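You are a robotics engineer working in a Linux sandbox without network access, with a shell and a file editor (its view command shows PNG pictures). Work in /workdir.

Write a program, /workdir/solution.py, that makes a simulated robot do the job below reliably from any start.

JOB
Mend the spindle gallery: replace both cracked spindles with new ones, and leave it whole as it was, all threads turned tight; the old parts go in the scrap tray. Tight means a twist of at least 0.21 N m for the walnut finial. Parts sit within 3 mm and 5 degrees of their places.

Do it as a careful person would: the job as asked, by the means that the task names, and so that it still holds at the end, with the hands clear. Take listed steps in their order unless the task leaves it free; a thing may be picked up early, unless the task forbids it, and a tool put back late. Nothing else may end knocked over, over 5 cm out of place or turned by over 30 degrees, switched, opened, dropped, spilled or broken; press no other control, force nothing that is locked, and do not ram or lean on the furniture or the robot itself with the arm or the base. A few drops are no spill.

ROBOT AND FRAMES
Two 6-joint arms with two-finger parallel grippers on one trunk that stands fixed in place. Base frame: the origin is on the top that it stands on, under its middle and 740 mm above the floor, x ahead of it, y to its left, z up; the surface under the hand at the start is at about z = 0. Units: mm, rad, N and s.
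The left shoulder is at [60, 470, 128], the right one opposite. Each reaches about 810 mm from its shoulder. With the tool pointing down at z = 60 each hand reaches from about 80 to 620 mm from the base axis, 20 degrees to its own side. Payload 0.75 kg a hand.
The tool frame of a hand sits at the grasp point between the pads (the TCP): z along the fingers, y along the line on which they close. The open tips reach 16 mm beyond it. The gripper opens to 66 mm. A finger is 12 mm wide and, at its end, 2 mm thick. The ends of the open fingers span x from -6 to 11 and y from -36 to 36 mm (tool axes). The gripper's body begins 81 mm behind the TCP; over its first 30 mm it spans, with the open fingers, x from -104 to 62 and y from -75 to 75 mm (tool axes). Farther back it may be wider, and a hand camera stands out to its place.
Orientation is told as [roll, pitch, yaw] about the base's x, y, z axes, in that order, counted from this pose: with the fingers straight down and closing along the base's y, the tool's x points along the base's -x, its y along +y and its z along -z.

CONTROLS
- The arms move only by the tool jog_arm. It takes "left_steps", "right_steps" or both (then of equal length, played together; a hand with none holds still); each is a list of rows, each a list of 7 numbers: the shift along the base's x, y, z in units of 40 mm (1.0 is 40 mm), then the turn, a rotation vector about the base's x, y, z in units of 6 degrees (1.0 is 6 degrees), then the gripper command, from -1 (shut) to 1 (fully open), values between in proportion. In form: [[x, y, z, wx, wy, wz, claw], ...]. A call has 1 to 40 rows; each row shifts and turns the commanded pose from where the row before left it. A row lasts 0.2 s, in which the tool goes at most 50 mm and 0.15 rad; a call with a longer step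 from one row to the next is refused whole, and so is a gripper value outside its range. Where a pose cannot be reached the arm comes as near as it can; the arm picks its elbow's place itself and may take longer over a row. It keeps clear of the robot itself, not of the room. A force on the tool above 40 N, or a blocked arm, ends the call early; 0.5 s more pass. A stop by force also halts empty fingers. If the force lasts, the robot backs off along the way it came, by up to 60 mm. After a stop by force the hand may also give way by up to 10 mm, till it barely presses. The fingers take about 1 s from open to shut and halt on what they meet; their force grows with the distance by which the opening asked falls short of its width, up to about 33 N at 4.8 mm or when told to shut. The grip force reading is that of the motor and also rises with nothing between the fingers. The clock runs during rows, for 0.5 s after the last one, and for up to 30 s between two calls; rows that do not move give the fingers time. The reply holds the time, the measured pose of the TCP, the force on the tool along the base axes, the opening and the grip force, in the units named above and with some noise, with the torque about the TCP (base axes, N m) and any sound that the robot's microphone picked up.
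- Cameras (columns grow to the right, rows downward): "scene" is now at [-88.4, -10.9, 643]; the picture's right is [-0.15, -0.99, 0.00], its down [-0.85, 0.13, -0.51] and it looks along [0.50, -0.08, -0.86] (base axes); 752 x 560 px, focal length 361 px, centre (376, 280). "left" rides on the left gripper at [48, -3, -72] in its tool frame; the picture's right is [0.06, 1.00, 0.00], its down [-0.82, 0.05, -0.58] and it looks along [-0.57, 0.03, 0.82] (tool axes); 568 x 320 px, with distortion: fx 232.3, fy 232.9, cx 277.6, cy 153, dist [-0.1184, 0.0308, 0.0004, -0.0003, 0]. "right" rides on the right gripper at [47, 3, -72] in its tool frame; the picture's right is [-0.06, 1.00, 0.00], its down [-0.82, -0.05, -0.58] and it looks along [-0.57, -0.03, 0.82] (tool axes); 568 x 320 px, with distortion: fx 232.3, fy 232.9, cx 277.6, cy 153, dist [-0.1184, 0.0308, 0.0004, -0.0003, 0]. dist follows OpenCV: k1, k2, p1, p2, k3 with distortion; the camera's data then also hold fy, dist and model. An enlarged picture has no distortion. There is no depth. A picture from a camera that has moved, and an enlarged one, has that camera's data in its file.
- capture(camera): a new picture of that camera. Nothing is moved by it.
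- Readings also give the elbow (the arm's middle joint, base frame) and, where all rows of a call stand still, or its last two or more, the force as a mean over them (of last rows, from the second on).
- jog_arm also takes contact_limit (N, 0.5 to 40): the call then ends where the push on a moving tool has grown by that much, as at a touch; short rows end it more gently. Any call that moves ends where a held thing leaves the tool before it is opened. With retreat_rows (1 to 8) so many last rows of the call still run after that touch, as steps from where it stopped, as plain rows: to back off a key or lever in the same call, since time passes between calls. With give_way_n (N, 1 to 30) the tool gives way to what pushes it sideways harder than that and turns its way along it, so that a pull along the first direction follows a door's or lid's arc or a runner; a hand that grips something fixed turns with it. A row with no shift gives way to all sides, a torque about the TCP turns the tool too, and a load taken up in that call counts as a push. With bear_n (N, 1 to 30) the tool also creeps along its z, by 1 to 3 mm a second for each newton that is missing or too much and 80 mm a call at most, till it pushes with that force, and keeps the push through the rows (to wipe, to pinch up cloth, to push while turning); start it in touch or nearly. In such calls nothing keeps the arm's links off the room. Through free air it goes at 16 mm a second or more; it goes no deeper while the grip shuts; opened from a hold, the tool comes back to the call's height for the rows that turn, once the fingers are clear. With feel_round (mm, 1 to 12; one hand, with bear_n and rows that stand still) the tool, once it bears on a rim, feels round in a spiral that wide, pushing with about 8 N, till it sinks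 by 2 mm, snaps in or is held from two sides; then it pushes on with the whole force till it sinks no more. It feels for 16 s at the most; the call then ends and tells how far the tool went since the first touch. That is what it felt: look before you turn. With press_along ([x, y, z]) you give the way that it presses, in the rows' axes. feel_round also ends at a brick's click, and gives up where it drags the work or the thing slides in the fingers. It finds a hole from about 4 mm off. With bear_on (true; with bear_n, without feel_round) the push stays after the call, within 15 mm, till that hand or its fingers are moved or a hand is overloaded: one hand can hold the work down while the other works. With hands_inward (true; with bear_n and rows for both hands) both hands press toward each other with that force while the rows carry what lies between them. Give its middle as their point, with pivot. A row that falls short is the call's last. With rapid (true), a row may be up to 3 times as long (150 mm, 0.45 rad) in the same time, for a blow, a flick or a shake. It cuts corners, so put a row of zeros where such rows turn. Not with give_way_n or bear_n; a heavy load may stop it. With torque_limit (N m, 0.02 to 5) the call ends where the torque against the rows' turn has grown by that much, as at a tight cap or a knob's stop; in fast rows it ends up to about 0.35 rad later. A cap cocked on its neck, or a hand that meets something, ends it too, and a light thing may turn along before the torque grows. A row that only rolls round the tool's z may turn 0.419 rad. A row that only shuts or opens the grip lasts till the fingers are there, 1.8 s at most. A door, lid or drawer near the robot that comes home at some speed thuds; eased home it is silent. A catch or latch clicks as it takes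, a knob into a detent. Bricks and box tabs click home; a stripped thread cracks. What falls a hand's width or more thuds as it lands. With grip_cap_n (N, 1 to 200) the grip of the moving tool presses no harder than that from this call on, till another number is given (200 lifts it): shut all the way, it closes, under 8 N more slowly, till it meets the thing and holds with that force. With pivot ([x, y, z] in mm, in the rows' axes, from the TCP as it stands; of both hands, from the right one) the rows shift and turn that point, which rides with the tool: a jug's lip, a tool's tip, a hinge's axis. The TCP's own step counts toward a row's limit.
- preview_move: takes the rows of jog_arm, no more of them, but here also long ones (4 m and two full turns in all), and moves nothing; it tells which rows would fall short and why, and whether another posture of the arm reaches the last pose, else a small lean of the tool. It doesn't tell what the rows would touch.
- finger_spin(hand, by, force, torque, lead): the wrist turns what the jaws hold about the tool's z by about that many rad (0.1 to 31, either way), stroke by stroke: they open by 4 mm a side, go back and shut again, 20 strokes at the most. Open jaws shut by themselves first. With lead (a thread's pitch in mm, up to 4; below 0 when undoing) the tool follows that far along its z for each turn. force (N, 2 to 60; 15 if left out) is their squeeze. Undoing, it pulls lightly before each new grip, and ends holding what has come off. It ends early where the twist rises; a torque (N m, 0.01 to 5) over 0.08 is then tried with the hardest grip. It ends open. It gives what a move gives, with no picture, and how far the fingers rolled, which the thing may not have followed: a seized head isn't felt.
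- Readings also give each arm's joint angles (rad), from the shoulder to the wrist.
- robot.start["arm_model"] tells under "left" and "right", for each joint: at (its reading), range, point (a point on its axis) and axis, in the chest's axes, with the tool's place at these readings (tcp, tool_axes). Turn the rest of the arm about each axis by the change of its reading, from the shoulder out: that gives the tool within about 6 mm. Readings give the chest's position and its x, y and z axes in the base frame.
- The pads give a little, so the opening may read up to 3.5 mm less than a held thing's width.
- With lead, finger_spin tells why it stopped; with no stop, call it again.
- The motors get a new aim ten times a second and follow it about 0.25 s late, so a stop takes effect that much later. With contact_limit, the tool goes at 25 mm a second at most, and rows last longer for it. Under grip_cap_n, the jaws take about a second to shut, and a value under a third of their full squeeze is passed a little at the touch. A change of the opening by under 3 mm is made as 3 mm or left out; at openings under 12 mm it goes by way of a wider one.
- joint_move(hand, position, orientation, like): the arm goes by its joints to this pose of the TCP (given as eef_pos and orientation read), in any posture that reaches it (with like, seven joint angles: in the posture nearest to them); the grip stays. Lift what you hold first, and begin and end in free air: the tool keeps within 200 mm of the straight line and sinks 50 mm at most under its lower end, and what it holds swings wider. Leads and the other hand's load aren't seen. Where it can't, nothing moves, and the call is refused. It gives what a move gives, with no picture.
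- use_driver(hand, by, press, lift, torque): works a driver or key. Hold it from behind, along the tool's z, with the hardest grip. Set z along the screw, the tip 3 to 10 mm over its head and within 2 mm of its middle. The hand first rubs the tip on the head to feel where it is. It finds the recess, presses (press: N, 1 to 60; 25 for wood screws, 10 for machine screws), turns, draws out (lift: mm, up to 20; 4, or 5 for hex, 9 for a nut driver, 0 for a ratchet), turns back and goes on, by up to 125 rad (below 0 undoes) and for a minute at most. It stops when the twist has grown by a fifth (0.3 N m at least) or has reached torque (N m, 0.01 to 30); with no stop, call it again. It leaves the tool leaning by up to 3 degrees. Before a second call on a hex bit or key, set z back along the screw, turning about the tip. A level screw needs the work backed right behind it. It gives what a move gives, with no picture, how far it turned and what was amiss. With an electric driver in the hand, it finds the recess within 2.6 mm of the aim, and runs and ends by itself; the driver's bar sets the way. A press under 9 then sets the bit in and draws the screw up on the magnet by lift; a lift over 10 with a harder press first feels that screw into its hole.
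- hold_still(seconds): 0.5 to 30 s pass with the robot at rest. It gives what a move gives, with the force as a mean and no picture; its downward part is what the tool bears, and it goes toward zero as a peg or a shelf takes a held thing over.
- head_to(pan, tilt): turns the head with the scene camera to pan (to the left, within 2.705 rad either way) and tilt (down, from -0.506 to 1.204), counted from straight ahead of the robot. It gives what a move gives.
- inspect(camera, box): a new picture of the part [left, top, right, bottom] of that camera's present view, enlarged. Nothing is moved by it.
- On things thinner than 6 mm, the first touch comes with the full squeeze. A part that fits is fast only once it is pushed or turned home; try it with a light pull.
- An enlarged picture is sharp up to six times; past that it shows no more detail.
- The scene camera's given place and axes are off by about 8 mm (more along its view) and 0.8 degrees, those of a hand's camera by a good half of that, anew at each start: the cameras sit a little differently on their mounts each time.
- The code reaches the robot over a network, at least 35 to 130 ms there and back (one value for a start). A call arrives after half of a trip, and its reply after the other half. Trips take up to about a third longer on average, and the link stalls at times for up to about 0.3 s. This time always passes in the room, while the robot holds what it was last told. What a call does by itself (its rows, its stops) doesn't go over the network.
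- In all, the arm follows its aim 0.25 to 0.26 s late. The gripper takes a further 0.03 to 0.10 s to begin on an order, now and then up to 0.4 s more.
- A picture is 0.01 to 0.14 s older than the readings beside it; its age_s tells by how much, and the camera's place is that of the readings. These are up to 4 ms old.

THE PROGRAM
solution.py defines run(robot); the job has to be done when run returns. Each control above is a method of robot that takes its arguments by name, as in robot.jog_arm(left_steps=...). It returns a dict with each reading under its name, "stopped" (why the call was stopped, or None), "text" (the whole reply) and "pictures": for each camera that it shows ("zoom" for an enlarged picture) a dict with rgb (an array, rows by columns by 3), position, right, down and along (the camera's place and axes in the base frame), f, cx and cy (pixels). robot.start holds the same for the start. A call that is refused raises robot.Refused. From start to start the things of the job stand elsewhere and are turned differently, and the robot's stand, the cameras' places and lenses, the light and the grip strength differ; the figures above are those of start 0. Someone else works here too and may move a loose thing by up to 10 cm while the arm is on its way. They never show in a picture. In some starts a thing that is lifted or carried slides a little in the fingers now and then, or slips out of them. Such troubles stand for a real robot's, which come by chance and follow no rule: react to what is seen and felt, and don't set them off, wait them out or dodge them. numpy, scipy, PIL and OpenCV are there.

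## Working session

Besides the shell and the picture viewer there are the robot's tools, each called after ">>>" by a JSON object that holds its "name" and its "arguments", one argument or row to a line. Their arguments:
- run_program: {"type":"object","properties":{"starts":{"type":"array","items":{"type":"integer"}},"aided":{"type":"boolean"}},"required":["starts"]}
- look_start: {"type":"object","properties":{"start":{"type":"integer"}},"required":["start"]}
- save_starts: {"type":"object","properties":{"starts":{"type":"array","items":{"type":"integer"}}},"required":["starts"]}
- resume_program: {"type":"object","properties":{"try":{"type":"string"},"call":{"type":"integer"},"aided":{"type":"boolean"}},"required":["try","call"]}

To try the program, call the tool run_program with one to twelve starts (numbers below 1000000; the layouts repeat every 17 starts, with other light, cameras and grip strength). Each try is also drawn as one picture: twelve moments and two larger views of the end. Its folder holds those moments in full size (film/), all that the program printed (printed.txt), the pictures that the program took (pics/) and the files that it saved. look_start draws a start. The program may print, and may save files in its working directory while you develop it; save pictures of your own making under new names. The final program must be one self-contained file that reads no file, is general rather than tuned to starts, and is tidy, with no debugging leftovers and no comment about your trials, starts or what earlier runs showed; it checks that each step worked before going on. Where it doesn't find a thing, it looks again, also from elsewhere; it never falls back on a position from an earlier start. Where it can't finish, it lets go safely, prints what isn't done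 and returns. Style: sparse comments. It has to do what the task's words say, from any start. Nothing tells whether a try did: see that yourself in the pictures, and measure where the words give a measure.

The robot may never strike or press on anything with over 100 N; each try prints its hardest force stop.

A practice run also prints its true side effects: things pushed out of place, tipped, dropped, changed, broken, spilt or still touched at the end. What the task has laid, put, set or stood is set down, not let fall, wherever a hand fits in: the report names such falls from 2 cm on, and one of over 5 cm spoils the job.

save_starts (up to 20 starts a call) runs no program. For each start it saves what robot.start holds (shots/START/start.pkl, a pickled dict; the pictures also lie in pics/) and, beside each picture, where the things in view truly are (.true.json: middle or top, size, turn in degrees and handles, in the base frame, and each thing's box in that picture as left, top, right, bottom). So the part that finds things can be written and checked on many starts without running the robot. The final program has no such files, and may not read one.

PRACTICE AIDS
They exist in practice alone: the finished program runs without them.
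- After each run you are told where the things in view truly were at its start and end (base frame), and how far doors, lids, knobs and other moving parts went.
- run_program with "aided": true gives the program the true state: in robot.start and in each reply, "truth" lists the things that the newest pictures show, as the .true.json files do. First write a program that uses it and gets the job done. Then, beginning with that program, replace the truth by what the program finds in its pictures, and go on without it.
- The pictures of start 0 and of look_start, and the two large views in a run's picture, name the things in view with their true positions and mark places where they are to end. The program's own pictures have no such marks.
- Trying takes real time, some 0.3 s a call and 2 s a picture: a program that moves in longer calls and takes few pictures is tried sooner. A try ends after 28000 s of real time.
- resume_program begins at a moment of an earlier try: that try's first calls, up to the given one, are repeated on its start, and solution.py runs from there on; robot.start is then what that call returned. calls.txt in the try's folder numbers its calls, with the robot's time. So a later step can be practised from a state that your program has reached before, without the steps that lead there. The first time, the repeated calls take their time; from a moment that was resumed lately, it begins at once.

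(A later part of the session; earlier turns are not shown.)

>>> {"name": "run_program", "arguments": {
  "starts": [0],
  "aided": true
}}

```text
start 0: the program crashed; ended at 239 s after 124 calls; force stops 0; side effects: gallery finial is still touched; picture: runs/026_start0/film.png
truly, at the start (base frame, mm): oak rail base middle [258.0, -34.0, 77.0], turned -51.0 degrees; oak spindle middle [178.0, 64.0, 78.0], turned -51.0 degrees; oak spindle middle [205.0, 232.0, 70.0], turned -90.0 degrees; oak spindle middle [231.0, -1.0, 78.0], turned -51.0 degrees; oak spindle middle [205.0, 182.0, 70.0], turned -90.0 degrees; oak spindle middle [311.0, -99.0, 78.0], turned -51.0 degrees; oak spindle middle [337.0, -131.0, 78.0], turned -51.0 degrees; oak handrail middle [258.0, -34.0, 135.0], turned -51.0 degrees; walnut finial middle [258.0, -34.0, 161.0], turned -51.0 degrees; cracked spindle middle [205.0, 31.0, 78.0], turned -51.0 degrees; cracked spindle middle [284.0, -66.0, 78.0], turned -51.0 degrees; scrap tray top [319.0, -339.0, 4.0], turned -102.0 degrees; spindle holder middle [274.0, 207.0, 11.0], turned -90.0 degrees; leaflet middle [571.0, 58.0, 133.0], turned -106.0 degrees; scrap tray middle [319.0, -339.0, 15.0], turned -102.0 degrees
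truly, at the end (base frame, mm): oak rail base middle [264.0, -18.0, 79.0], turned -49.0 degrees; oak spindle middle [181.0, 77.0, 80.0], turned -49.0 degrees; oak spindle middle [205.0, 232.0, 70.0], turned -90.0 degrees; oak spindle middle [236.0, 14.0, 80.0], turned -49.0 degrees; oak spindle middle [205.0, 182.0, 70.0], turned -90.0 degrees; oak spindle middle [319.0, -81.0, 80.0], turned -49.0 degrees; oak spindle middle [346.0, -113.0, 80.0], turned -49.0 degrees; oak handrail middle [261.0, -20.0, 137.0], turned -49.0 degrees; walnut finial middle [260.0, -21.0, 170.0], turned 158.0 degrees; cracked spindle middle [208.0, 45.0, 80.0], turned -49.0 degrees; cracked spindle middle [291.0, -50.0, 80.0], turned -49.0 degrees; scrap tray top [319.0, -339.0, 4.0], turned -102.0 degrees; spindle holder middle [274.0, 207.0, 11.0], turned -90.0 degrees; walnut brace middle [333.0, 575.0, 18.0], turned -90.0 degrees; leaflet middle [571.0, 58.0, 133.0], turned -106.0 degrees; walnut brace middle [295.0, 575.0, 18.0], turned -90.0 degrees
3/0.87 z 2.0
   pull 6.562491223775908 6.878587470729144 4.3802733419292395 [261.57 -32.82   4.18]
 #99 jog_arm {'torque_limit': 0.2} [262.1 -25.5 171.6] F[ -3.5 -10.6  -3.2] M[ 0.17 -0.08 -0.09] w31.2 g33 t201 | None | ["right joints allow a turn about the tool's z of: [3.84, -2.094]"]
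total 5.019969087958267 [(77.0, -50.0, 0), (167.0, -46.0, 0)] [ 0.17 -0.08 -0.09]
  fit 30 ['right'] finial 42/0.76 gallery 13/0.68 handrai 123/0.98 spindle 0/0.00 z 2.6
  fit 31 ['right'] finial 39/0.71 gallery 13/0.68 handrai 107/0.86 spindle 0/0.00 z 0.8
   pull 6.904099464959984 7.791491708815897 5.968340079837532 [264.21 -30.42   5.06]
 #106 jog_arm {'torque_limit': 0.2} [262.2 -19.7 171.6] F[-3.4 -4.6  0.4] M[ 0.12 -0.17 -0.08] w30.9 g33 t212 | None | ["right joints allow a turn about the tool's z of: [5.76, -0.349]"]
total 5.305316684129634 [(77.0, -49.0, 0), (167.0, 56.0, 0)] [ 0.12 -0.17 -0.08]
  fit 32 ['right'] finial 54/1.00 gallery 108/0.77 handrai 253/0.93 spindle 183/0.84 z 3.4
  fit 33 ['right'] finial 55/0.96 gallery 106/0.76 handrai 253/0.93 spindle 183/0.84 z 0.9
   pull 6.023978761868307 5.584943414432672 5.702067050092893 [262.96 -29.41   5.62]
  fit 34 ['right'] finial 13/0.13 gallery 31/0.82 handrai 108/0.85 spindle 0/0.00 z 6.3
   miss [-2.84  0.33 -1.35] [0.39 0.09 0.34]
  fit 35 ['right'] finial 12/0.12 gallery 33/0.59 handrai 118/0.89 spindle 6/0.25 z 0.4
   miss [0.58 0.03 0.18] [0.58 0.03 0.18]
 #122 jog_arm {'torque_limit': 0.2} [262.9 -14.4 176.3] F[0.8 4.5 6.9] M[ 0.15  0.   -0.12] w31.8 g33 t238 | None | ["right joints allow a turn about the tool's z of: [2.094, -3.84]"]
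total 5.589885693846398 [(80.0, -49.0, 4), (171.0, 158.0, 4)] [ 0.15  0.   -0.12]
  fit 36 ['right'] finial 9/0.15 gallery 22/0.22 handrai 64/0.45 spindle 45/0.38 z 2.1
  fit 37 ['right'] finial 20/0.33 gallery 68/0.70 handrai 41/0.29 spindle 48/0.43 z 1.5
Traceback (most recent call last):
  File "solution.py", line 1620, in run
    if b.comes_off(arm): checkpoint(b,'off'); b.view(arm); return
       ~~~~~~~~~~~^^^^^
  File "solution.py", line 1318, in comes_off
    self.find(arm, base)
    ~~~~~~~~~^^^^^^^^^^^
  File "solution.py", line 1113, in find
    raise Trouble(f"the {thing.name} is not where it was")
<run_path>.Trouble: the gallery is not where it was
```

```bash
cd /workdir && cut -c1-160 runs/026_start0/printed.txt | grep -E "total|pull|CHECK|spares|stopped"
```

```text
   spares [0.92 0.98 0.01 0.03 0.03 0.01 0.01 0.02]
total 1.0169262640680372 [(77.0, -51.0, 0), (162.0, -45.0, 0)]
total 1.8757684797288947 [(77.0, -51.0, 0), (163.0, -96.0, 0)]
total 2.7339951422417723 [(77.0, -51.0, 0), (164.0, -149.0, 0)]
total 3.592005466489473 [(77.0, -51.0, 0), (165.0, 160.0, 0)]
CHECKPOINT mid call 57
total 3.8778572974332493 [(77.0, -51.0, 0), (166.0, -97.0, 0)] [-0.01  0.04 -0.06]
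   pull 4.421045420463429 4.051803425050906 4.61503022069482 [255.5  -35.93   4.6 ]
total 4.164025556765745 [(77.0, -51.0, 0), (166.0, 6.0, 0)] [-0.04  0.11 -0.06]
   pull 4.895130585162349 4.516968482505149 3.8229138501813225 [256.72 -34.46   3.48]
total 4.449701219454042 [(77.0, -51.0, 0), (166.0, 110.0, 0)] [-0.38  0.2  -0.04]
   pull 4.902451738452754 4.580943680386014 4.966371972123284 [257.19 -35.07   5.07]
total 4.734567516386495 [(78.0, -50.0, 1), (167.0, -148.0, 1)] [-0.38  0.09 -0.11]
   pull 6.562491223775908 6.878587470729144 4.3802733419292395 [261.57 -32.82   4.18]
total 5.019969087958267 [(77.0, -50.0, 0), (167.0, -46.0, 0)] [ 0.17 -0.08 -0.09]
   pull 6.904099464959984 7.791491708815897 5.968340079837532 [264.21 -30.42   5.06]
total 5.305316684129634 [(77.0, -49.0, 0), (167.0, 56.0, 0)] [ 0.12 -0.17 -0.08]
   pull 6.023978761868307 5.584943414432672 5.702067050092893 [262.96 -29.41   5.62]
total 5.589885693846398 [(80.0, -49.0, 4), (171.0, 158.0, 4)] [ 0.15  0.   -0.12]
```

```bash
cd /workdir && wc -l src/*.py dev/*.py && cat src/a_geom.py src/a2_parts.py
```

```text
    53 src/a2_parts.py
   221 src/a_geom.py
   349 src/b_vision.py
   262 src/c_arm.py
   176 src/d_find.py
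   171 src/e_hand.py
   308 src/f_job.py
    19 dev/an1.py
     5 dev/an10.py
    25 dev/an11.py
    14 dev/an12.py
    20 dev/an13.py
    16 dev/an14.py
    19 dev/an15.py
    18 dev/an2.py
    27 dev/an3.py
    24 dev/an4.py
    46 dev/an5.py
    11 dev/an6.py
    35 dev/an7.py
    16 dev/an8.py
    34 dev/an9.py
    62 dev/hooks.py
    45 dev/kin.py
    12 dev/lay.py
    24 dev/lib.py
     4 dev/mk.py
    16 dev/survey.py
    14 dev/t1.py
    32 dev/x1.py
    19 dev/x2.py
    26 dev/x3.py
    29 dev/x4.py
    17 dev/x5.py
    30 dev/x6.py
    31 dev/x7.py
    18 dev/x8.py
    19 dev/x9.py
  2267 total
"""Mend the spindle gallery: swap both cracked spindles, refit the handrail, tighten the finial."""
import functools

import cv2
import numpy as np
from scipy.spatial.distance import cdist
from scipy.spatial.transform import Rotation

DEG = np.pi / 180
UP = np.array([0.0, 0.0, 1.0])


class Trouble(Exception):
    """A step could not be done."""


# ---------------------------------------------------------------- poses

def turn(v):
    return cv2.Rodrigues(np.asarray(v, float))[0]


def rotvec(R):
    return Rotation.from_matrix(R).as_rotvec()


def pose(p=(0, 0, 0), R=None, yaw=0.0):
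    T = np.eye(4)
    T[:3, :3] = turn(UP * yaw) if R is None else R
    T[:3, 3] = p
    return T


def inv(T):
    return pose(-T[:3, :3].T @ T[:3, 3], T[:3, :3].T)


def apply(T, p):
    return np.asarray(p, float) @ T[:3, :3].T + T[:3, 3]


def shifted(T, d):
    return pose(T[:3, 3] + d, T[:3, :3])


def yaw_of(T):
    return np.arctan2(T[1, 0], T[0, 0])


def tilt_of(T):
    return np.arccos(min(1.0, abs(T[2, 2])))


def wrap(a, period=2 * np.pi):
    return (a + period / 2) % period - period / 2


def unit(v):
    return v / (np.linalg.norm(v, axis=-1, keepdims=True) + 1e-12)


def heading(a):
    return np.array([np.cos(a), np.sin(a), 0.0])


def ramp(x, low, high):
    return np.clip((x - low) / (high - low), 0, 1)


def grid(*axes):
    return np.stack(np.meshgrid(*axes, indexing="ij"), -1).reshape(-1, len(axes))


def tool_yaw(T):
    return np.arctan2(-T[0, 1], T[1, 1])


def tool_pose(p, yaw, lean=0.0):
    """Fingers down; a positive lean swings the tips away from the camera's side."""
    return pose(p, turn(UP * yaw) @ turn([0, -lean, 0]) @ np.diag([-1.0, 1, -1]))


# ---------------------------------------------------------------- shapes

class Box:
    def __init__(self, centre, size, foot_edges=True):
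        self.c, self.h, self.foot_edges = np.array(centre, float), np.array(size, float) / 2, foot_edges

    def edges(self, eye, step):
        """Points, tangents and outward directions of the edges that face the eye."""
        out = []
        e = eye - self.c
        for k, i, j in ((0, 1, 2), (1, 0, 2), (2, 0, 1)):
            n = max(2, int(2 * self.h[k] / step))
            for si in (-1, 1):
                for sj in (-1, 1):
                    front = si * e[i] > self.h[i], sj * e[j] > self.h[j]
                    if not any(front) or (j == 2 and sj < 0 and not self.foot_edges):
                        continue
                    P, D, N = np.zeros((3, n, 3))
                    P[:, k] = ((np.arange(n) + 0.5) / n * 2 - 1) * (self.h[k] - 1)
                    P[:, i], P[:, j], D[:, k] = si * self.h[i], sj * self.h[j], 1
                    if not all(front):
                        N[:, i], N[:, j] = si, sj
                    out.append((P + self.c, D, N))
        return out

    def hides(self, P, eye):
        d = eye - P
        d = np.where(np.abs(d) < 1e-9, 1e-9, d)
        a, b = (self.c - self.h + 0.1 - P) / d, (self.c + self.h - 0.1 - P) / d
        return np.maximum(np.minimum(a, b).max(1), 0) < np.minimum(np.maximum(a, b).min(1), 1)

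    def distance(self, P):
        d = np.abs(P - self.c) - self.h
        return np.linalg.norm(np.maximum(d, 0), axis=-1) + np.minimum(d.max(-1), 0)


class Turned:
    """A solid of revolution about z; the profile is (radius, height), rising."""

    def __init__(self, profile, at=(0, 0, 0)):
        self.rz, self.c = np.array(profile, float), np.array(at, float)

    def edges(self, eye, step):
        e = eye - self.c
        rho, phi = np.hypot(e[0], e[1]), np.arctan2(e[1], e[0])
        rz = np.vstack([[0, self.rz[0, 1]], self.rz, [0, self.rz[-1, 1]]])
        seg = np.diff(rz, axis=0)
        nrm = unit(np.c_[seg[:, 1], -seg[:, 0]])
        out = []
        for k in range(1, len(seg)):
            r, z = rz[k]
            a, b = nrm[k - 1], nrm[k]
            th = np.linspace(0, 2 * np.pi, max(12, int(2 * np.pi * r / step * 1.5)), endpoint=False)
            fa, fb = (m[0] * (rho * np.cos(th - phi) - r) + m[1] * (e[2] - z) > 0 for m in (a, b))
            convex = a[0] * b[1] - a[1] * b[0] > 0
            rim = (fa != fb) & convex
            keep = rim | (fa & fb & convex & (a @ b < 0.5))
            c, s, m = np.cos(th[keep]), np.sin(th[keep]), unit(a + b)
            out.append((np.c_[r * c, r * s, z + 0 * c] + self.c, np.c_[-s, c, 0 * c],
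                        np.c_[m[0] * c, m[0] * s, m[1] + 0 * c] * rim[keep, None]))
            if k < len(seg) - 1 and b[0] * rho > 1e-6:
                cos = (b[0] * r - b[1] * (e[2] - z)) / (b[0] * rho)
                n = int(np.hypot(*seg[k]) / step * 1.5 + 0.5)
                if abs(cos) < 1 and n:
                    q = rz[k] + np.outer((np.arange(n) + 0.5) / n, seg[k])
                    for t in (phi + np.arccos(cos), phi - np.arccos(cos)):
                        M = np.array([heading(t), UP])
                        out.append((q @ M + self.c, np.tile(unit(seg[k]) @ M, (n, 1)), np.tile(b @ M, (n, 1))))
        return out

    def hides(self, P, eye):
        p, d = P - self.c, eye - P
        (z0, z1), big = self.rz[[0, -1], 1], self.rz[:, 0].max()
        a, b = (d[:, :2] ** 2).sum(1) + 1e-9, (p[:, :2] * d[:, :2]).sum(1)
        disc = b * b - a * ((p[:, :2] ** 2).sum(1) - big ** 2)
        root = np.sqrt(np.maximum(disc, 0))
        dz = np.where(np.abs(d[:, 2]) < 1e-9, 1e-9, d[:, 2])
        ta, tb = (z0 + 0.1 - p[:, 2]) / dz, (z1 - 0.1 - p[:, 2]) / dz
        lo = np.maximum.reduce([(-b - root) / a, np.minimum(ta, tb), 0 * a])
        hi = np.minimum.reduce([(-b + root) / a, np.maximum(ta, tb), 0 * a + 1])
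        hit = (disc > 0) & (lo < hi)
        t = lo[hit, None] + (hi - lo)[hit, None] * np.linspace(0, 1, 40)
        q = p[hit, None] + t[..., None] * d[hit, None]
        hit[hit] = (np.hypot(q[..., 0], q[..., 1]) < np.interp(q[..., 2], self.rz[:, 1], self.rz[:, 0]) - 0.2).any(1)
        return hit

    def distance(self, P):
        p = P - self.c
        z = np.clip(p[..., 2:] + [-25, -12, -5, 0, 5, 12, 25], self.rz[0, 1], self.rz[-1, 1])
        out = np.hypot(p[..., :1], p[..., 1:2]) - np.interp(z, self.rz[:, 1], self.rz[:, 0])
        return np.hypot(np.maximum(out, 0), p[..., 2:] - z).min(-1)


class Mark:
    """Edges without a body."""

    def hides(self, P, eye):
        return np.zeros(len(P), bool)

    def distance(self, P):
        return np.full(P.shape[:-1], np.inf)


class Bulk(Box):
    """A body to keep clear of, without edges."""

    hides = Mark.hides

    def edges(self, eye, step):
        return []


class Hole(Mark):
    """The mouth of a hole in a face that looks up."""

    def __init__(self, radius, at):
        self.r, self.c = radius, np.array(at, float)

    def edges(self, eye, step):
        if eye[2] <= self.c[2]:
            return []
        th = np.linspace(0, 2 * np.pi, max(12, int(9 * self.r / step)), endpoint=False)
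        c, s = np.cos(th), np.sin(th)
        return [(np.c_[c, s, 0 * c] * self.r + self.c, np.c_[-s, c, 0 * c], np.zeros((len(c), 3)))]


class Wire(Mark):
    """A line of corners that is always in sight."""

    def __init__(self, corners):
        self.corners = np.array(corners, float)
        self.c = self.corners.mean(0)

    def edges(self, eye, step):
        out = []
        for a, b in zip(self.corners, self.corners[1:]):
            n = max(1, int(2 * np.linalg.norm(b - a) / step))
            out.append((a + np.outer((np.arange(n) + 0.5) / n, b - a), np.tile(unit(b - a), (n, 1)), np.zeros((n, 3))))
        return out


# ---------------------------------------------------------------- the parts (mm)

SLOTS = (-126.0, -84.0, -42.0, 42.0, 84.0, 126.0)
BASE_TOP, RAIL_SEAT, RAIL_TOP, STUD_TOP, HOLDER_TOP = 30.0, 126.0, 144.0, 154.0, 22.0
TENON, SPINDLE_LENGTH = 10.0, 116.0
HOLDER_SLOTS = [(x, y) for x in (-69.0, -23.0, 23.0, 69.0) for y in (-25.0, 25.0)]

BASE = [Box((0, 0, 19), (300, 44, 22), False), Box((-112, 0, 4), (28, 96, 8), False),
        Box((112, 0, 4), (28, 96, 8), False), Box((0, 0, 78), (21, 21, 96), False),
        Turned([(4, RAIL_SEAT), (4, STUD_TOP - 2), (3, STUD_TOP)])] + [Hole(5.5, (x, 0, BASE_TOP)) for x in SLOTS]
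RAIL = [Box((0, 0, 9), (300, 32, 18)), Hole(4.5, (0, 0, 18))]
HALF_SPINDLE = [(3.6, 0), (5, 1.6), (5, 10), (9, 10.01), (9, 19), (6.5, 22.5), (8.2, 26), (6.6, 30.5), (9.5, 48)]
SPINDLE = [Turned(HALF_SPINDLE + [(r, SPINDLE_LENGTH - z) for r, z in HALF_SPINDLE[::-1]])]
FINIAL = [Turned([(12, 0), (12, 3.5), (16.5, 8.5), (16.5, 22.5), (12.3, 30), (5, 33.5)])]
HOLDER = [Box((0, 0, 11), (184, 96, 22), False)] + [Hole(5.5, (x, y, HOLDER_TOP)) for x, y in HOLDER_SLOTS]
TRAY = [Wire([(x, -85, 30), (x, 85, 30)]) for x in (-65, 65)] + [Wire([(-55, y, 30), (55, y, 30)]) for y in (-95, 95)]
TRAY += [Bulk((x, 0, 15), (5, 190, 30)) for x in (-62.5, 62.5)] + [Bulk((0, y, 15), (130, 5, 30)) for y in (-92.5, 92.5)]
LEAFLET_FACE = [(-210, -91, 0), (210, -91, 0), (210, 57, 265), (-210, 57, 265)]
LEAFLET = [Wire(LEAFLET_FACE + LEAFLET_FACE[:1])]
LEAFLET += [Bulk((0, 2.5 + 7.4 * k, 13.25 * (k + 1)), (420, 187 - 14.8 * k, 26.5 * (k + 1))) for k in range(10)]
STAND = [Turned([(58, 0), (58, 50), (36, 80), (36, 660)])]
STAND += [Turned([(135, 0), (135, 15), (90, 16), (90, 170)], (60, y, 0)) for y in (-470, 470)]


def rectangle(length, width, z):
    return [(-length / 2, -width / 2, z), (length / 2, -width / 2, z), (length / 2, width / 2, z), (-length / 2, width / 2, z)]


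def finger_corners(width, side, length=25.0):
    """Outline of a fingertip as its own hand's camera sees it, in the tool frame."""
    y = width / 2 - 0.05
    return np.array([(8.05 + 0.2 * length, y + 1.55 + 0.457 * length, 16 - length), (8.05, y + 1.55, 16), (8.05, y, 16),
                     (-2.05, y, 16), (-2.05 - 0.358 * length, y + 0.1 * length, 16 - length)]) * [1, side, 1]


def frustum(near, far, count):
    """Points that fill the space between two rectangles, each given as x0, x1, y0, y1, z."""
    a, b, c = grid(*(np.linspace(0, 1, n) for n in count)).T
    x0, x1, y0, y1, z = (np.outer(1 - c, near) + np.outer(c, far)).T
    return np.c_[x0 + a * (x1 - x0), y0 + b * (y1 - y0), z]


@functools.lru_cache(None)
def hand_parts(width):
    """Point clouds in the tool frame: two fingertips, their roots, the body, the camera and the wrist."""
    y = width / 2
    tip, knuckle, root = (-6, 9, y, y + 2, 16), (-16, 16, y, y + 20, -22), (-34, 28, y, y + 42, -81)
    parts = [frustum(a, b, (4, 2, 6)) * [1, s, 1] for a, b in ((tip, knuckle), (knuckle, root)) for s in (1, -1)]
    return parts + [frustum((-104, 62, -75, 75, -81), (-104, 62, -75, 75, -130), (9, 8, 2)),
                    frustum((35, 70, -24, 24, -58), (35, 85, -24, 24, -110), (3, 3, 2)),
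                    frustum((-45, 45, -45, 45, -130), (-45, 45, -45, 45, -240), (3, 3, 4))]
```

```bash
cd /workdir && cat src/b_vision.py
```

```text
# ---------------------------------------------------------------- pictures

class Node:
    """A frame that may ride on another one and may carry shapes."""

    def __init__(self, name, T=None, shapes=(), parent=None):
        self.name, self.shapes, self.parent = name, list(shapes), parent
        self.T = np.eye(4) if T is None else T

    @property
    def world(self):
        return self.T if self.parent is None else self.parent.world @ self.T

    @property
    def at(self):
        return self.world[:3, 3].copy()

    def chain(self):
        return [self] + (self.parent.chain() if self.parent else [])

    def attach(self, parent, world=None):
        world = self.world if world is None else world
        self.parent, self.T = parent, world if parent is None else inv(parent.world) @ world

    def basis(self):
        """The small motion, in base axes, that each of the node's six parameters makes."""
        return np.eye(6) if self.parent is None else np.kron(np.eye(2), self.parent.world[:3, :3])

    def nudge(self, d):
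        self.T = pose(self.T[:3, 3] + d[:3], turn(d[3:]) @ self.T[:3, :3])

    def distance(self, P):
        local = apply(inv(self.world), P)
        return np.min([shape.distance(local) for shape in self.shapes], axis=0)


def spread(shift, tilt=0.0, yaw=0.0, height=None):
    """Covariance of a node's pose: mm and degrees."""
    s = np.array([shift, shift, shift if height is None else height, tilt * DEG, tilt * DEG, yaw * DEG])
    return np.diag(s ** 2)


def flat(shift, yaw=0.0):
    return spread(shift, 0, yaw, 0)


class Belief:
    """The joint covariance of all nodes whose pose is uncertain."""

    def __init__(self):
        self.nodes, self.cov = [], np.zeros((0, 0))

    def block(self, node):
        i = 6 * self.nodes.index(node)
        return slice(i, i + 6)

    def loosen(self, node, cov):
        if node not in self.nodes:
            self.nodes, self.cov = self.nodes + [node], np.pad(self.cov, (0, 6))
        self.cov[self.block(node), self.block(node)] += cov

    def fix(self, node):
        if node in self.nodes:
            self.cov = np.delete(np.delete(self.cov, self.block(node), 0), self.block(node), 1)
            self.nodes = [n for n in self.nodes if n is not node]

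    def reset(self, node, cov):
        self.fix(node)
        self.loosen(node, cov)

    def save(self):
        return self.nodes, self.cov.copy(), [dict(vars(n)) for n in self.nodes]

    def restore(self, saved):
        self.nodes, self.cov = saved[0], saved[1].copy()
        for node, state in zip(self.nodes, saved[2]):
            vars(node).update(state)
            node.nudge(np.zeros(6))


def camera_pose(pic):
    axes = np.array([pic["right"], pic["down"], pic["along"]]).T
    return pose(pic["position"], Rotation.from_matrix(axes).as_matrix())


class View:
    """A picture, with the node of the camera that took it."""

    def __init__(self, pic, camera):
        self.camera, self.rgb = camera, np.asarray(pic["rgb"])
        self.f = np.array([pic["f"], pic.get("fy", pic["f"])])
        self.c = np.array([pic["cx"], pic["cy"]]) - 0.5
        self.dist = np.array(pic.get("dist", np.zeros(5)), float)
        self.size = np.array(self.rgb.shape[1::-1])
        self.smooth = cv2.GaussianBlur(self.rgb.astype(np.float32), (0, 0), 0.7)
        r, g, b = cv2.split(self.smooth)
        self.grey = (r + g + b) / 3
        self.planes = np.dstack([self.grey, 1.2 * (r - b), 1.5 * (r - g)])
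        self.blind = np.zeros(self.grey.shape, bool)
        self._relief = {}

    def pixel(self, Q):
        """Pixels of points given in the camera's axes."""
        xy = Q[..., :2] / np.maximum(Q[..., 2:], 1.0)
        if self.dist.any():
            k1, k2, p1, p2, k3 = self.dist
            x, y = xy[..., 0], xy[..., 1]
            r2 = np.minimum(x * x + y * y, 4.0)
            k = 1 + r2 * (k1 + r2 * (k2 + r2 * k3))
            xy = np.stack([x * k + 2 * p1 * x * y + p2 * (r2 + 2 * x * x),
                           y * k + p1 * (r2 + 2 * y * y) + 2 * p2 * x * y], -1)
        return xy * self.f + self.c

    def project(self, P):
        return self.pixel(apply(inv(self.camera.world), P))

    def on_plane(self, uv, z):
        K = np.array([[self.f[0], 0, self.c[0]], [0, self.f[1], self.c[1]], [0, 0, 1]])
        xy = cv2.undistortPoints(np.array(uv, float).reshape(-1, 1, 2), K, self.dist)[:, 0]
        C = self.camera.world
        d = np.c_[xy, np.ones(len(xy))] @ C[:3, :3].T
        return C[:3, 3] + d * ((z - C[2, 3]) / d[:, 2:])

    def sees(self, uv, margin=2):
        ok = ((uv >= margin) & (uv <= self.size - 1 - margin)).all(-1)
        u, v = np.moveaxis(np.clip(uv, 0, self.size - 1).round().astype(int), -1, 0)
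        return ok & ~self.blind[v, u]

    def cover(self, polygon, margin=3):
        """Mark a polygon of pixels as hidden by the robot."""
        mask = np.zeros(self.blind.shape, np.uint8)
        cv2.fillPoly(mask, [np.clip(polygon, -2e4, 2e4).round().astype(np.int32)], 1)
        self.blind |= cv2.dilate(mask, np.ones((2 * margin + 1,) * 2, np.uint8)) > 0

    def cover_hull(self, P):
        Q = apply(inv(self.camera.world), P)
        if (Q[:, 2] > 30).sum() > 2:
            self.cover(cv2.convexHull(self.pixel(Q[Q[:, 2] > 30]).astype(np.float32))[:, 0])

    @staticmethod
    def read(img, uv):
        line = uv.reshape(-1, 2).astype(np.float32)
        maps = np.pad(line, ((0, -len(line) % 512 or 512), (0, 0))).reshape(-1, 512, 2)
        out = cv2.remap(img, maps, None, cv2.INTER_LINEAR, borderMode=cv2.BORDER_REPLICATE)
        return out.reshape(-1, *img.shape[2:])[:len(line)].reshape(uv.shape[:-1] + img.shape[2:])

    def tint(self, name):
        """How well each pixel has a colour, 0 to 1, judged against the grey bench top."""
        uv = self.project(grid(np.arange(80, 480, 10.0), np.arange(-380, 380, 10.0), [0.0]))
        top = self.read(self.smooth, uv[self.sees(uv)]) + 4
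        top = top[(np.ptp(top, axis=1) < 0.3 * top.max(1, initial=0)) & (top.min(1, initial=255) > 50)]
        r, g, b = cv2.split(np.log((self.smooth + 4) / (np.median(top, 0) if len(top) > 20 else 130)).astype(np.float32))
        red = ramp(r - 2 * g + b, 0.3, 0.5)
        wood = ramp(r - b, 0.18, 0.35) * (1 - red) * ramp(r, -1.6, -1.2)
        return {"red": red, "wood": wood, "pale": ramp(g, -0.3, 0.15) * (1 - wood) * (1 - red),
                "grey": ramp(g, -0.9, -0.6) * (1 - wood) * (1 - red)}[name]

    def relief(self, blur):
        """Edge strength, 0 to 1, for eight edge directions, spread over blur pixels."""
        if blur not in self._relief:
            scale = 1 / (cv2.GaussianBlur(self.grey, (0, 0), 2) + 25)[..., None]
            gx, gy = (cv2.Sobel(self.planes, cv2.CV_32F, *o, scale=0.125) * scale for o in ((1, 0), (0, 1)))
            xx, xy, yy = (gx * gx).sum(2), (gx * gy).sum(2), (gy * gy).sum(2)
            size, angle = np.sqrt(xx + yy), 0.5 * np.arctan2(2 * xy, xx - yy)
            size = size ** 2 / (size ** 2 + 0.08 ** 2) * ~self.blind
            disc = cv2.getStructuringElement(cv2.MORPH_ELLIPSE, (2 * int(blur / 2) + 1,) * 2)
            self._relief[blur] = np.array([
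                cv2.GaussianBlur(cv2.dilate((size * np.cos(angle - k * np.pi / 8) ** 12).astype(np.float32), disc),
                                 (0, 0), 0.6 * blur) for k in range(8)])
        return self._relief[blur]


def hidden(P, eye, things):
    out = np.zeros(len(P), bool)
    for thing in things:
        back = inv(thing.world)
        local, e = apply(back, P), apply(back, eye)
        for shape in thing.shapes:
            out |= shape.hides(local, e)
    return out


class Outline:
    """The visible edge points of some things in one view."""

    def __init__(self, view, things, blockers=(), spacing=5.0):
        self.view, self.things = view, things
        eye = view.camera.at
        parts = [(np.zeros((0, 3)),) * 3 + (np.zeros(0, int),)]
        for k, thing in enumerate(things):
            e = apply(inv(thing.world), eye)
            for shape in thing.shapes:
                step = np.clip(spacing * np.linalg.norm(e - shape.c) / view.f[0], 1.0, 12)
                parts += [(P, D, N, np.full(len(P), k)) for P, D, N in shape.edges(e, step)]
        self.P, self.D, self.N, self.owner = (np.concatenate(a) for a in zip(*parts))
        W = self.placed(self.P)
        self.keep(view.sees(view.project(W)) & (apply(inv(view.camera.world), W)[:, 2] > 20))
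        self.keep(~hidden(self.placed(self.P), eye, list(things) + [b for b in blockers if b not in things]))
        uv = view.project(self.placed(self.P))
        along = view.project(self.placed(self.P + 0.1 * self.D)) - uv
        self.normal = unit(along)[:, ::-1] * [1, -1]
        out = ((view.project(self.placed(self.P + 0.1 * self.N)) - uv) * self.normal).sum(1)
        self.normal[out < 0] *= -1

    def keep(self, mask):
        self.P, self.D, self.N, self.owner = self.P[mask], self.D[mask], self.N[mask], self.owner[mask]

    def placed(self, P):
        W = np.zeros_like(P)
        for k, thing in enumerate(self.things):
            W[self.owner == k] = apply(thing.world, P[self.owner == k])
        return W

    def jacobian(self, free):
        """Change of each point's pixel place with the six small motions of each free node."""
        W = self.placed(self.P)
        uv = self.view.project(W)
        G = np.stack([(self.view.project(W + 0.01 * e) - uv) / 0.01 for e in np.eye(3)], -1)
        J = np.zeros((len(W), 2, 6 * len(free)))
        for i, node in enumerate(free):
            sign = np.array([node in t.chain() for t in self.things], float)[self.owner]
            sign = sign - (node in self.view.camera.chain())
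            if sign.any():
                motion = np.concatenate([G, np.cross((W - node.at)[:, None], G)], 2)
                J[..., 6 * i:6 * i + 6] = motion @ node.basis() * sign[:, None, None]
        return uv, J

    def search(self, uv, reach):
        """Offset along the normal to the likeliest edge, and how clear that edge is."""
        if not len(uv):
            return np.zeros(0), np.zeros(0)
        s = np.arange(-np.ceil(2 * reach + 3), np.ceil(2 * reach + 3) + 0.1, 0.5)
        line = uv[:, None] + s[:, None] * self.normal[:, None]
        side = self.normal[:, None, ::-1] * [1, -1]
        prof = sum(View.read(self.view.planes, line + k * side) for k in (-1.5, 0, 1.5)) / 3
        level = cv2.blur(np.ascontiguousarray(prof[..., 0]), (13, 1))[:, 1:-1] + 25
        raw = np.linalg.norm(prof[:, 2:] - prof[:, :-2], axis=2)
        g = raw / level * self.view.sees(line[:, 1:-1], 1)
        peak = (raw[:, 1:-1] > raw[:, :-2]) & (raw[:, 1:-1] >= raw[:, 2:])
        clear = g[:, 1:-1] ** 2 / (g[:, 1:-1] ** 2 + 0.06 ** 2) * peak
        k = (clear * np.exp(-0.5 * (s[2:-2] / (reach + 0.5)) ** 2)).argmax(1)
        n = np.arange(len(uv))
        a, b, c = raw[n, k], raw[n, k + 1], raw[n, k + 2]
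        return s[k + 2] + 0.25 * np.clip((a - c) / np.minimum(a - 2 * b + c, -1e-6), -1, 1), clear[n, k]


class Fit:
    """Updates the belief so that the things' edges lie on the pictures' edges."""

    def __init__(self, belief, views, things, blockers=(), coarse=True):
        self.views, self.things, self.blockers, self.free = views, things, blockers, belief.nodes
        scale = np.sqrt(np.diag(belief.cov)) + 1e-9
        w, v = np.linalg.eigh(belief.cov / np.outer(scale, scale))
        self.root = scale[:, None] * (v * np.sqrt(np.maximum(w, 0)))[:, w > 1e-9]
        self.z = np.zeros(self.root.shape[1])
        if coarse:
            self.seek()
        belief.cov = self.root @ np.linalg.inv(self.refine()) @ self.root.T
        self.surprise = float(np.linalg.norm(self.z))

    def outlines(self, spacing):
        return [Outline(v, self.things, self.blockers, spacing) for v in self.views]

    def step(self, dz):
        self.z = self.z + dz
        for node, d in zip(self.free, (self.root @ dz).reshape(-1, 6)):
            node.nudge(d)

    def seek(self):
        """Random search over those few directions of the belief that move the edges most."""
        rng = np.random.default_rng(0)
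        axes = None
        for _ in range(7):
            lines = [(o,) + o.jacobian(self.free) for o in self.outlines(9.0) if len(o.P)]
            if not lines:
                return
            if axes is None:
                A = np.concatenate([J.reshape(-1, J.shape[2]) for _, _, J in lines]) @ self.root
                w, v = np.linalg.eigh(A.T @ A / len(A))
                axes = v[:, w >= min(0.1, w[-1])]
                cov = 1.2 * np.eye(axes.shape[1])
            Z = rng.multivariate_normal(np.zeros(len(cov)), cov, 700, method="eigh")
            score, count, widest = 0.0, 0, 0.0
            for o, uv, J in lines:
                moves = np.einsum("pij,sj->spi", J @ (self.root @ axes), Z, optimize=True)
                width = np.sqrt(np.quantile(((moves * o.normal).sum(2) ** 2).mean(0), 0.65))
                widest = max(widest, width)
                maps = o.view.relief(2 ** int(np.clip(np.log2(0.4 * width + 1e-6) + 0.5, 0, 4)))
                k = np.round(np.arctan2(o.normal[:, 1], o.normal[:, 0]) * 8 / np.pi).astype(int) % 8
                q = uv + moves
                u, v = np.moveaxis(np.clip(q, 0, o.view.size - 1).round().astype(int), -1, 0)
                score, count = score + np.where(o.view.sees(q), maps[k, v, u], 0.15).sum(1), count + len(uv)
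            if widest < 1.5:
                return
            best = Z[np.argsort(0.002 * ((Z + self.z @ axes) ** 2).sum(1) - score / count)[:35]]
            self.step(axes @ best[:12].mean(0))
            cov = 0.85 * np.atleast_2d(np.cov(best.T)) + 0.1 * cov

    def refine(self):
        for reach in (4.0, 2.5, 1.5, 1.0):
            lines = self.outlines(5.0)
            for _ in range(2):
                rows = []
                for o in lines:
                    uv, J = o.jacobian(self.free)
                    rows.append(((J * o.normal[..., None]).sum(1) @ self.root, *o.search(uv, reach), o.owner))
                A, r, clear, self.owner = (np.concatenate(a) for a in zip(*rows))
                dz = 0 * self.z
                for _ in range(4):
                    w = clear / (1 + ((r - A @ dz) / (0.6 * reach)) ** 2) ** 2 / 1.5 ** 2
                    H = (A.T * w) @ A + np.eye(len(dz))
                    dz = np.linalg.solve(H, (A.T * w) @ r - self.z)
                self.step(dz)
        self.hits = (np.abs(r - A @ dz) < 1.2) & (clear > 0.25)
        return H

    def support(self, *things):
        """Number of the things' edge points that were found, and their share of those expected."""
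        mine = np.isin(self.owner, [self.things.index(t) for t in things or self.things])
        return int(self.hits[mine].sum()), float(self.hits[mine].sum() / max(1, mine.sum()))


def sweep(view, patch, colour, centres, yaws, count=4):
    """The likeliest poses on the bench for a flat four-cornered patch of this colour."""
    patch, tint, maps = np.array(patch, float), view.tint(colour), view.relief(4)
    a, b = grid(np.linspace(0.1, 0.9, 5), np.linspace(0.2, 0.8, 3)).T
    inner = patch[0] + np.outer(a, patch[1] - patch[0]) + np.outer(b, patch[3] - patch[0])
    uv = view.project(centres + UP * patch[:, 2].mean())
    centres = centres[view.sees(uv) & (view.read(cv2.blur(tint, (7, 7)), uv) > 0.25)]
    found = []
    for yaw in yaws:
        T = pose(yaw=yaw)
        inside = view.read(tint, view.project(centres[:, None] + apply(T, inner))).mean(1)
        c, inside = centres[inside > 0.45], inside[inside > 0.45]
        corners = view.project(c[:, None] + apply(T, patch))
        side = np.roll(corners, -1, 1) - corners
        q = corners[:, :, None] + side[:, :, None] * np.linspace(0.08, 0.92, 7)[:, None]
        k = np.round(np.arctan2(side[..., 0], -side[..., 1]) * 8 / np.pi).astype(int)[..., None] % 8
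        u, v = np.moveaxis(np.clip(q, 0, view.size - 1).round().astype(int), -1, 0)
        edges = np.where(view.sees(q), maps[k, v, u], 0.25).mean(2)
        score = np.sqrt(inside) * (edges + 0.1).prod(1) ** 0.25
        found += [(score[i], c[i], yaw) for i in np.argsort(-score)[:12]]
    best = []
    for _, c, yaw in sorted(found, key=lambda f: -f[0]):
        if all(np.linalg.norm(c - T[:3, 3]) > 20 or abs(wrap(yaw - yaw_of(T))) > 0.3 for T in best):
            best.append(pose(c, yaw=yaw))
    return best[:count]
```

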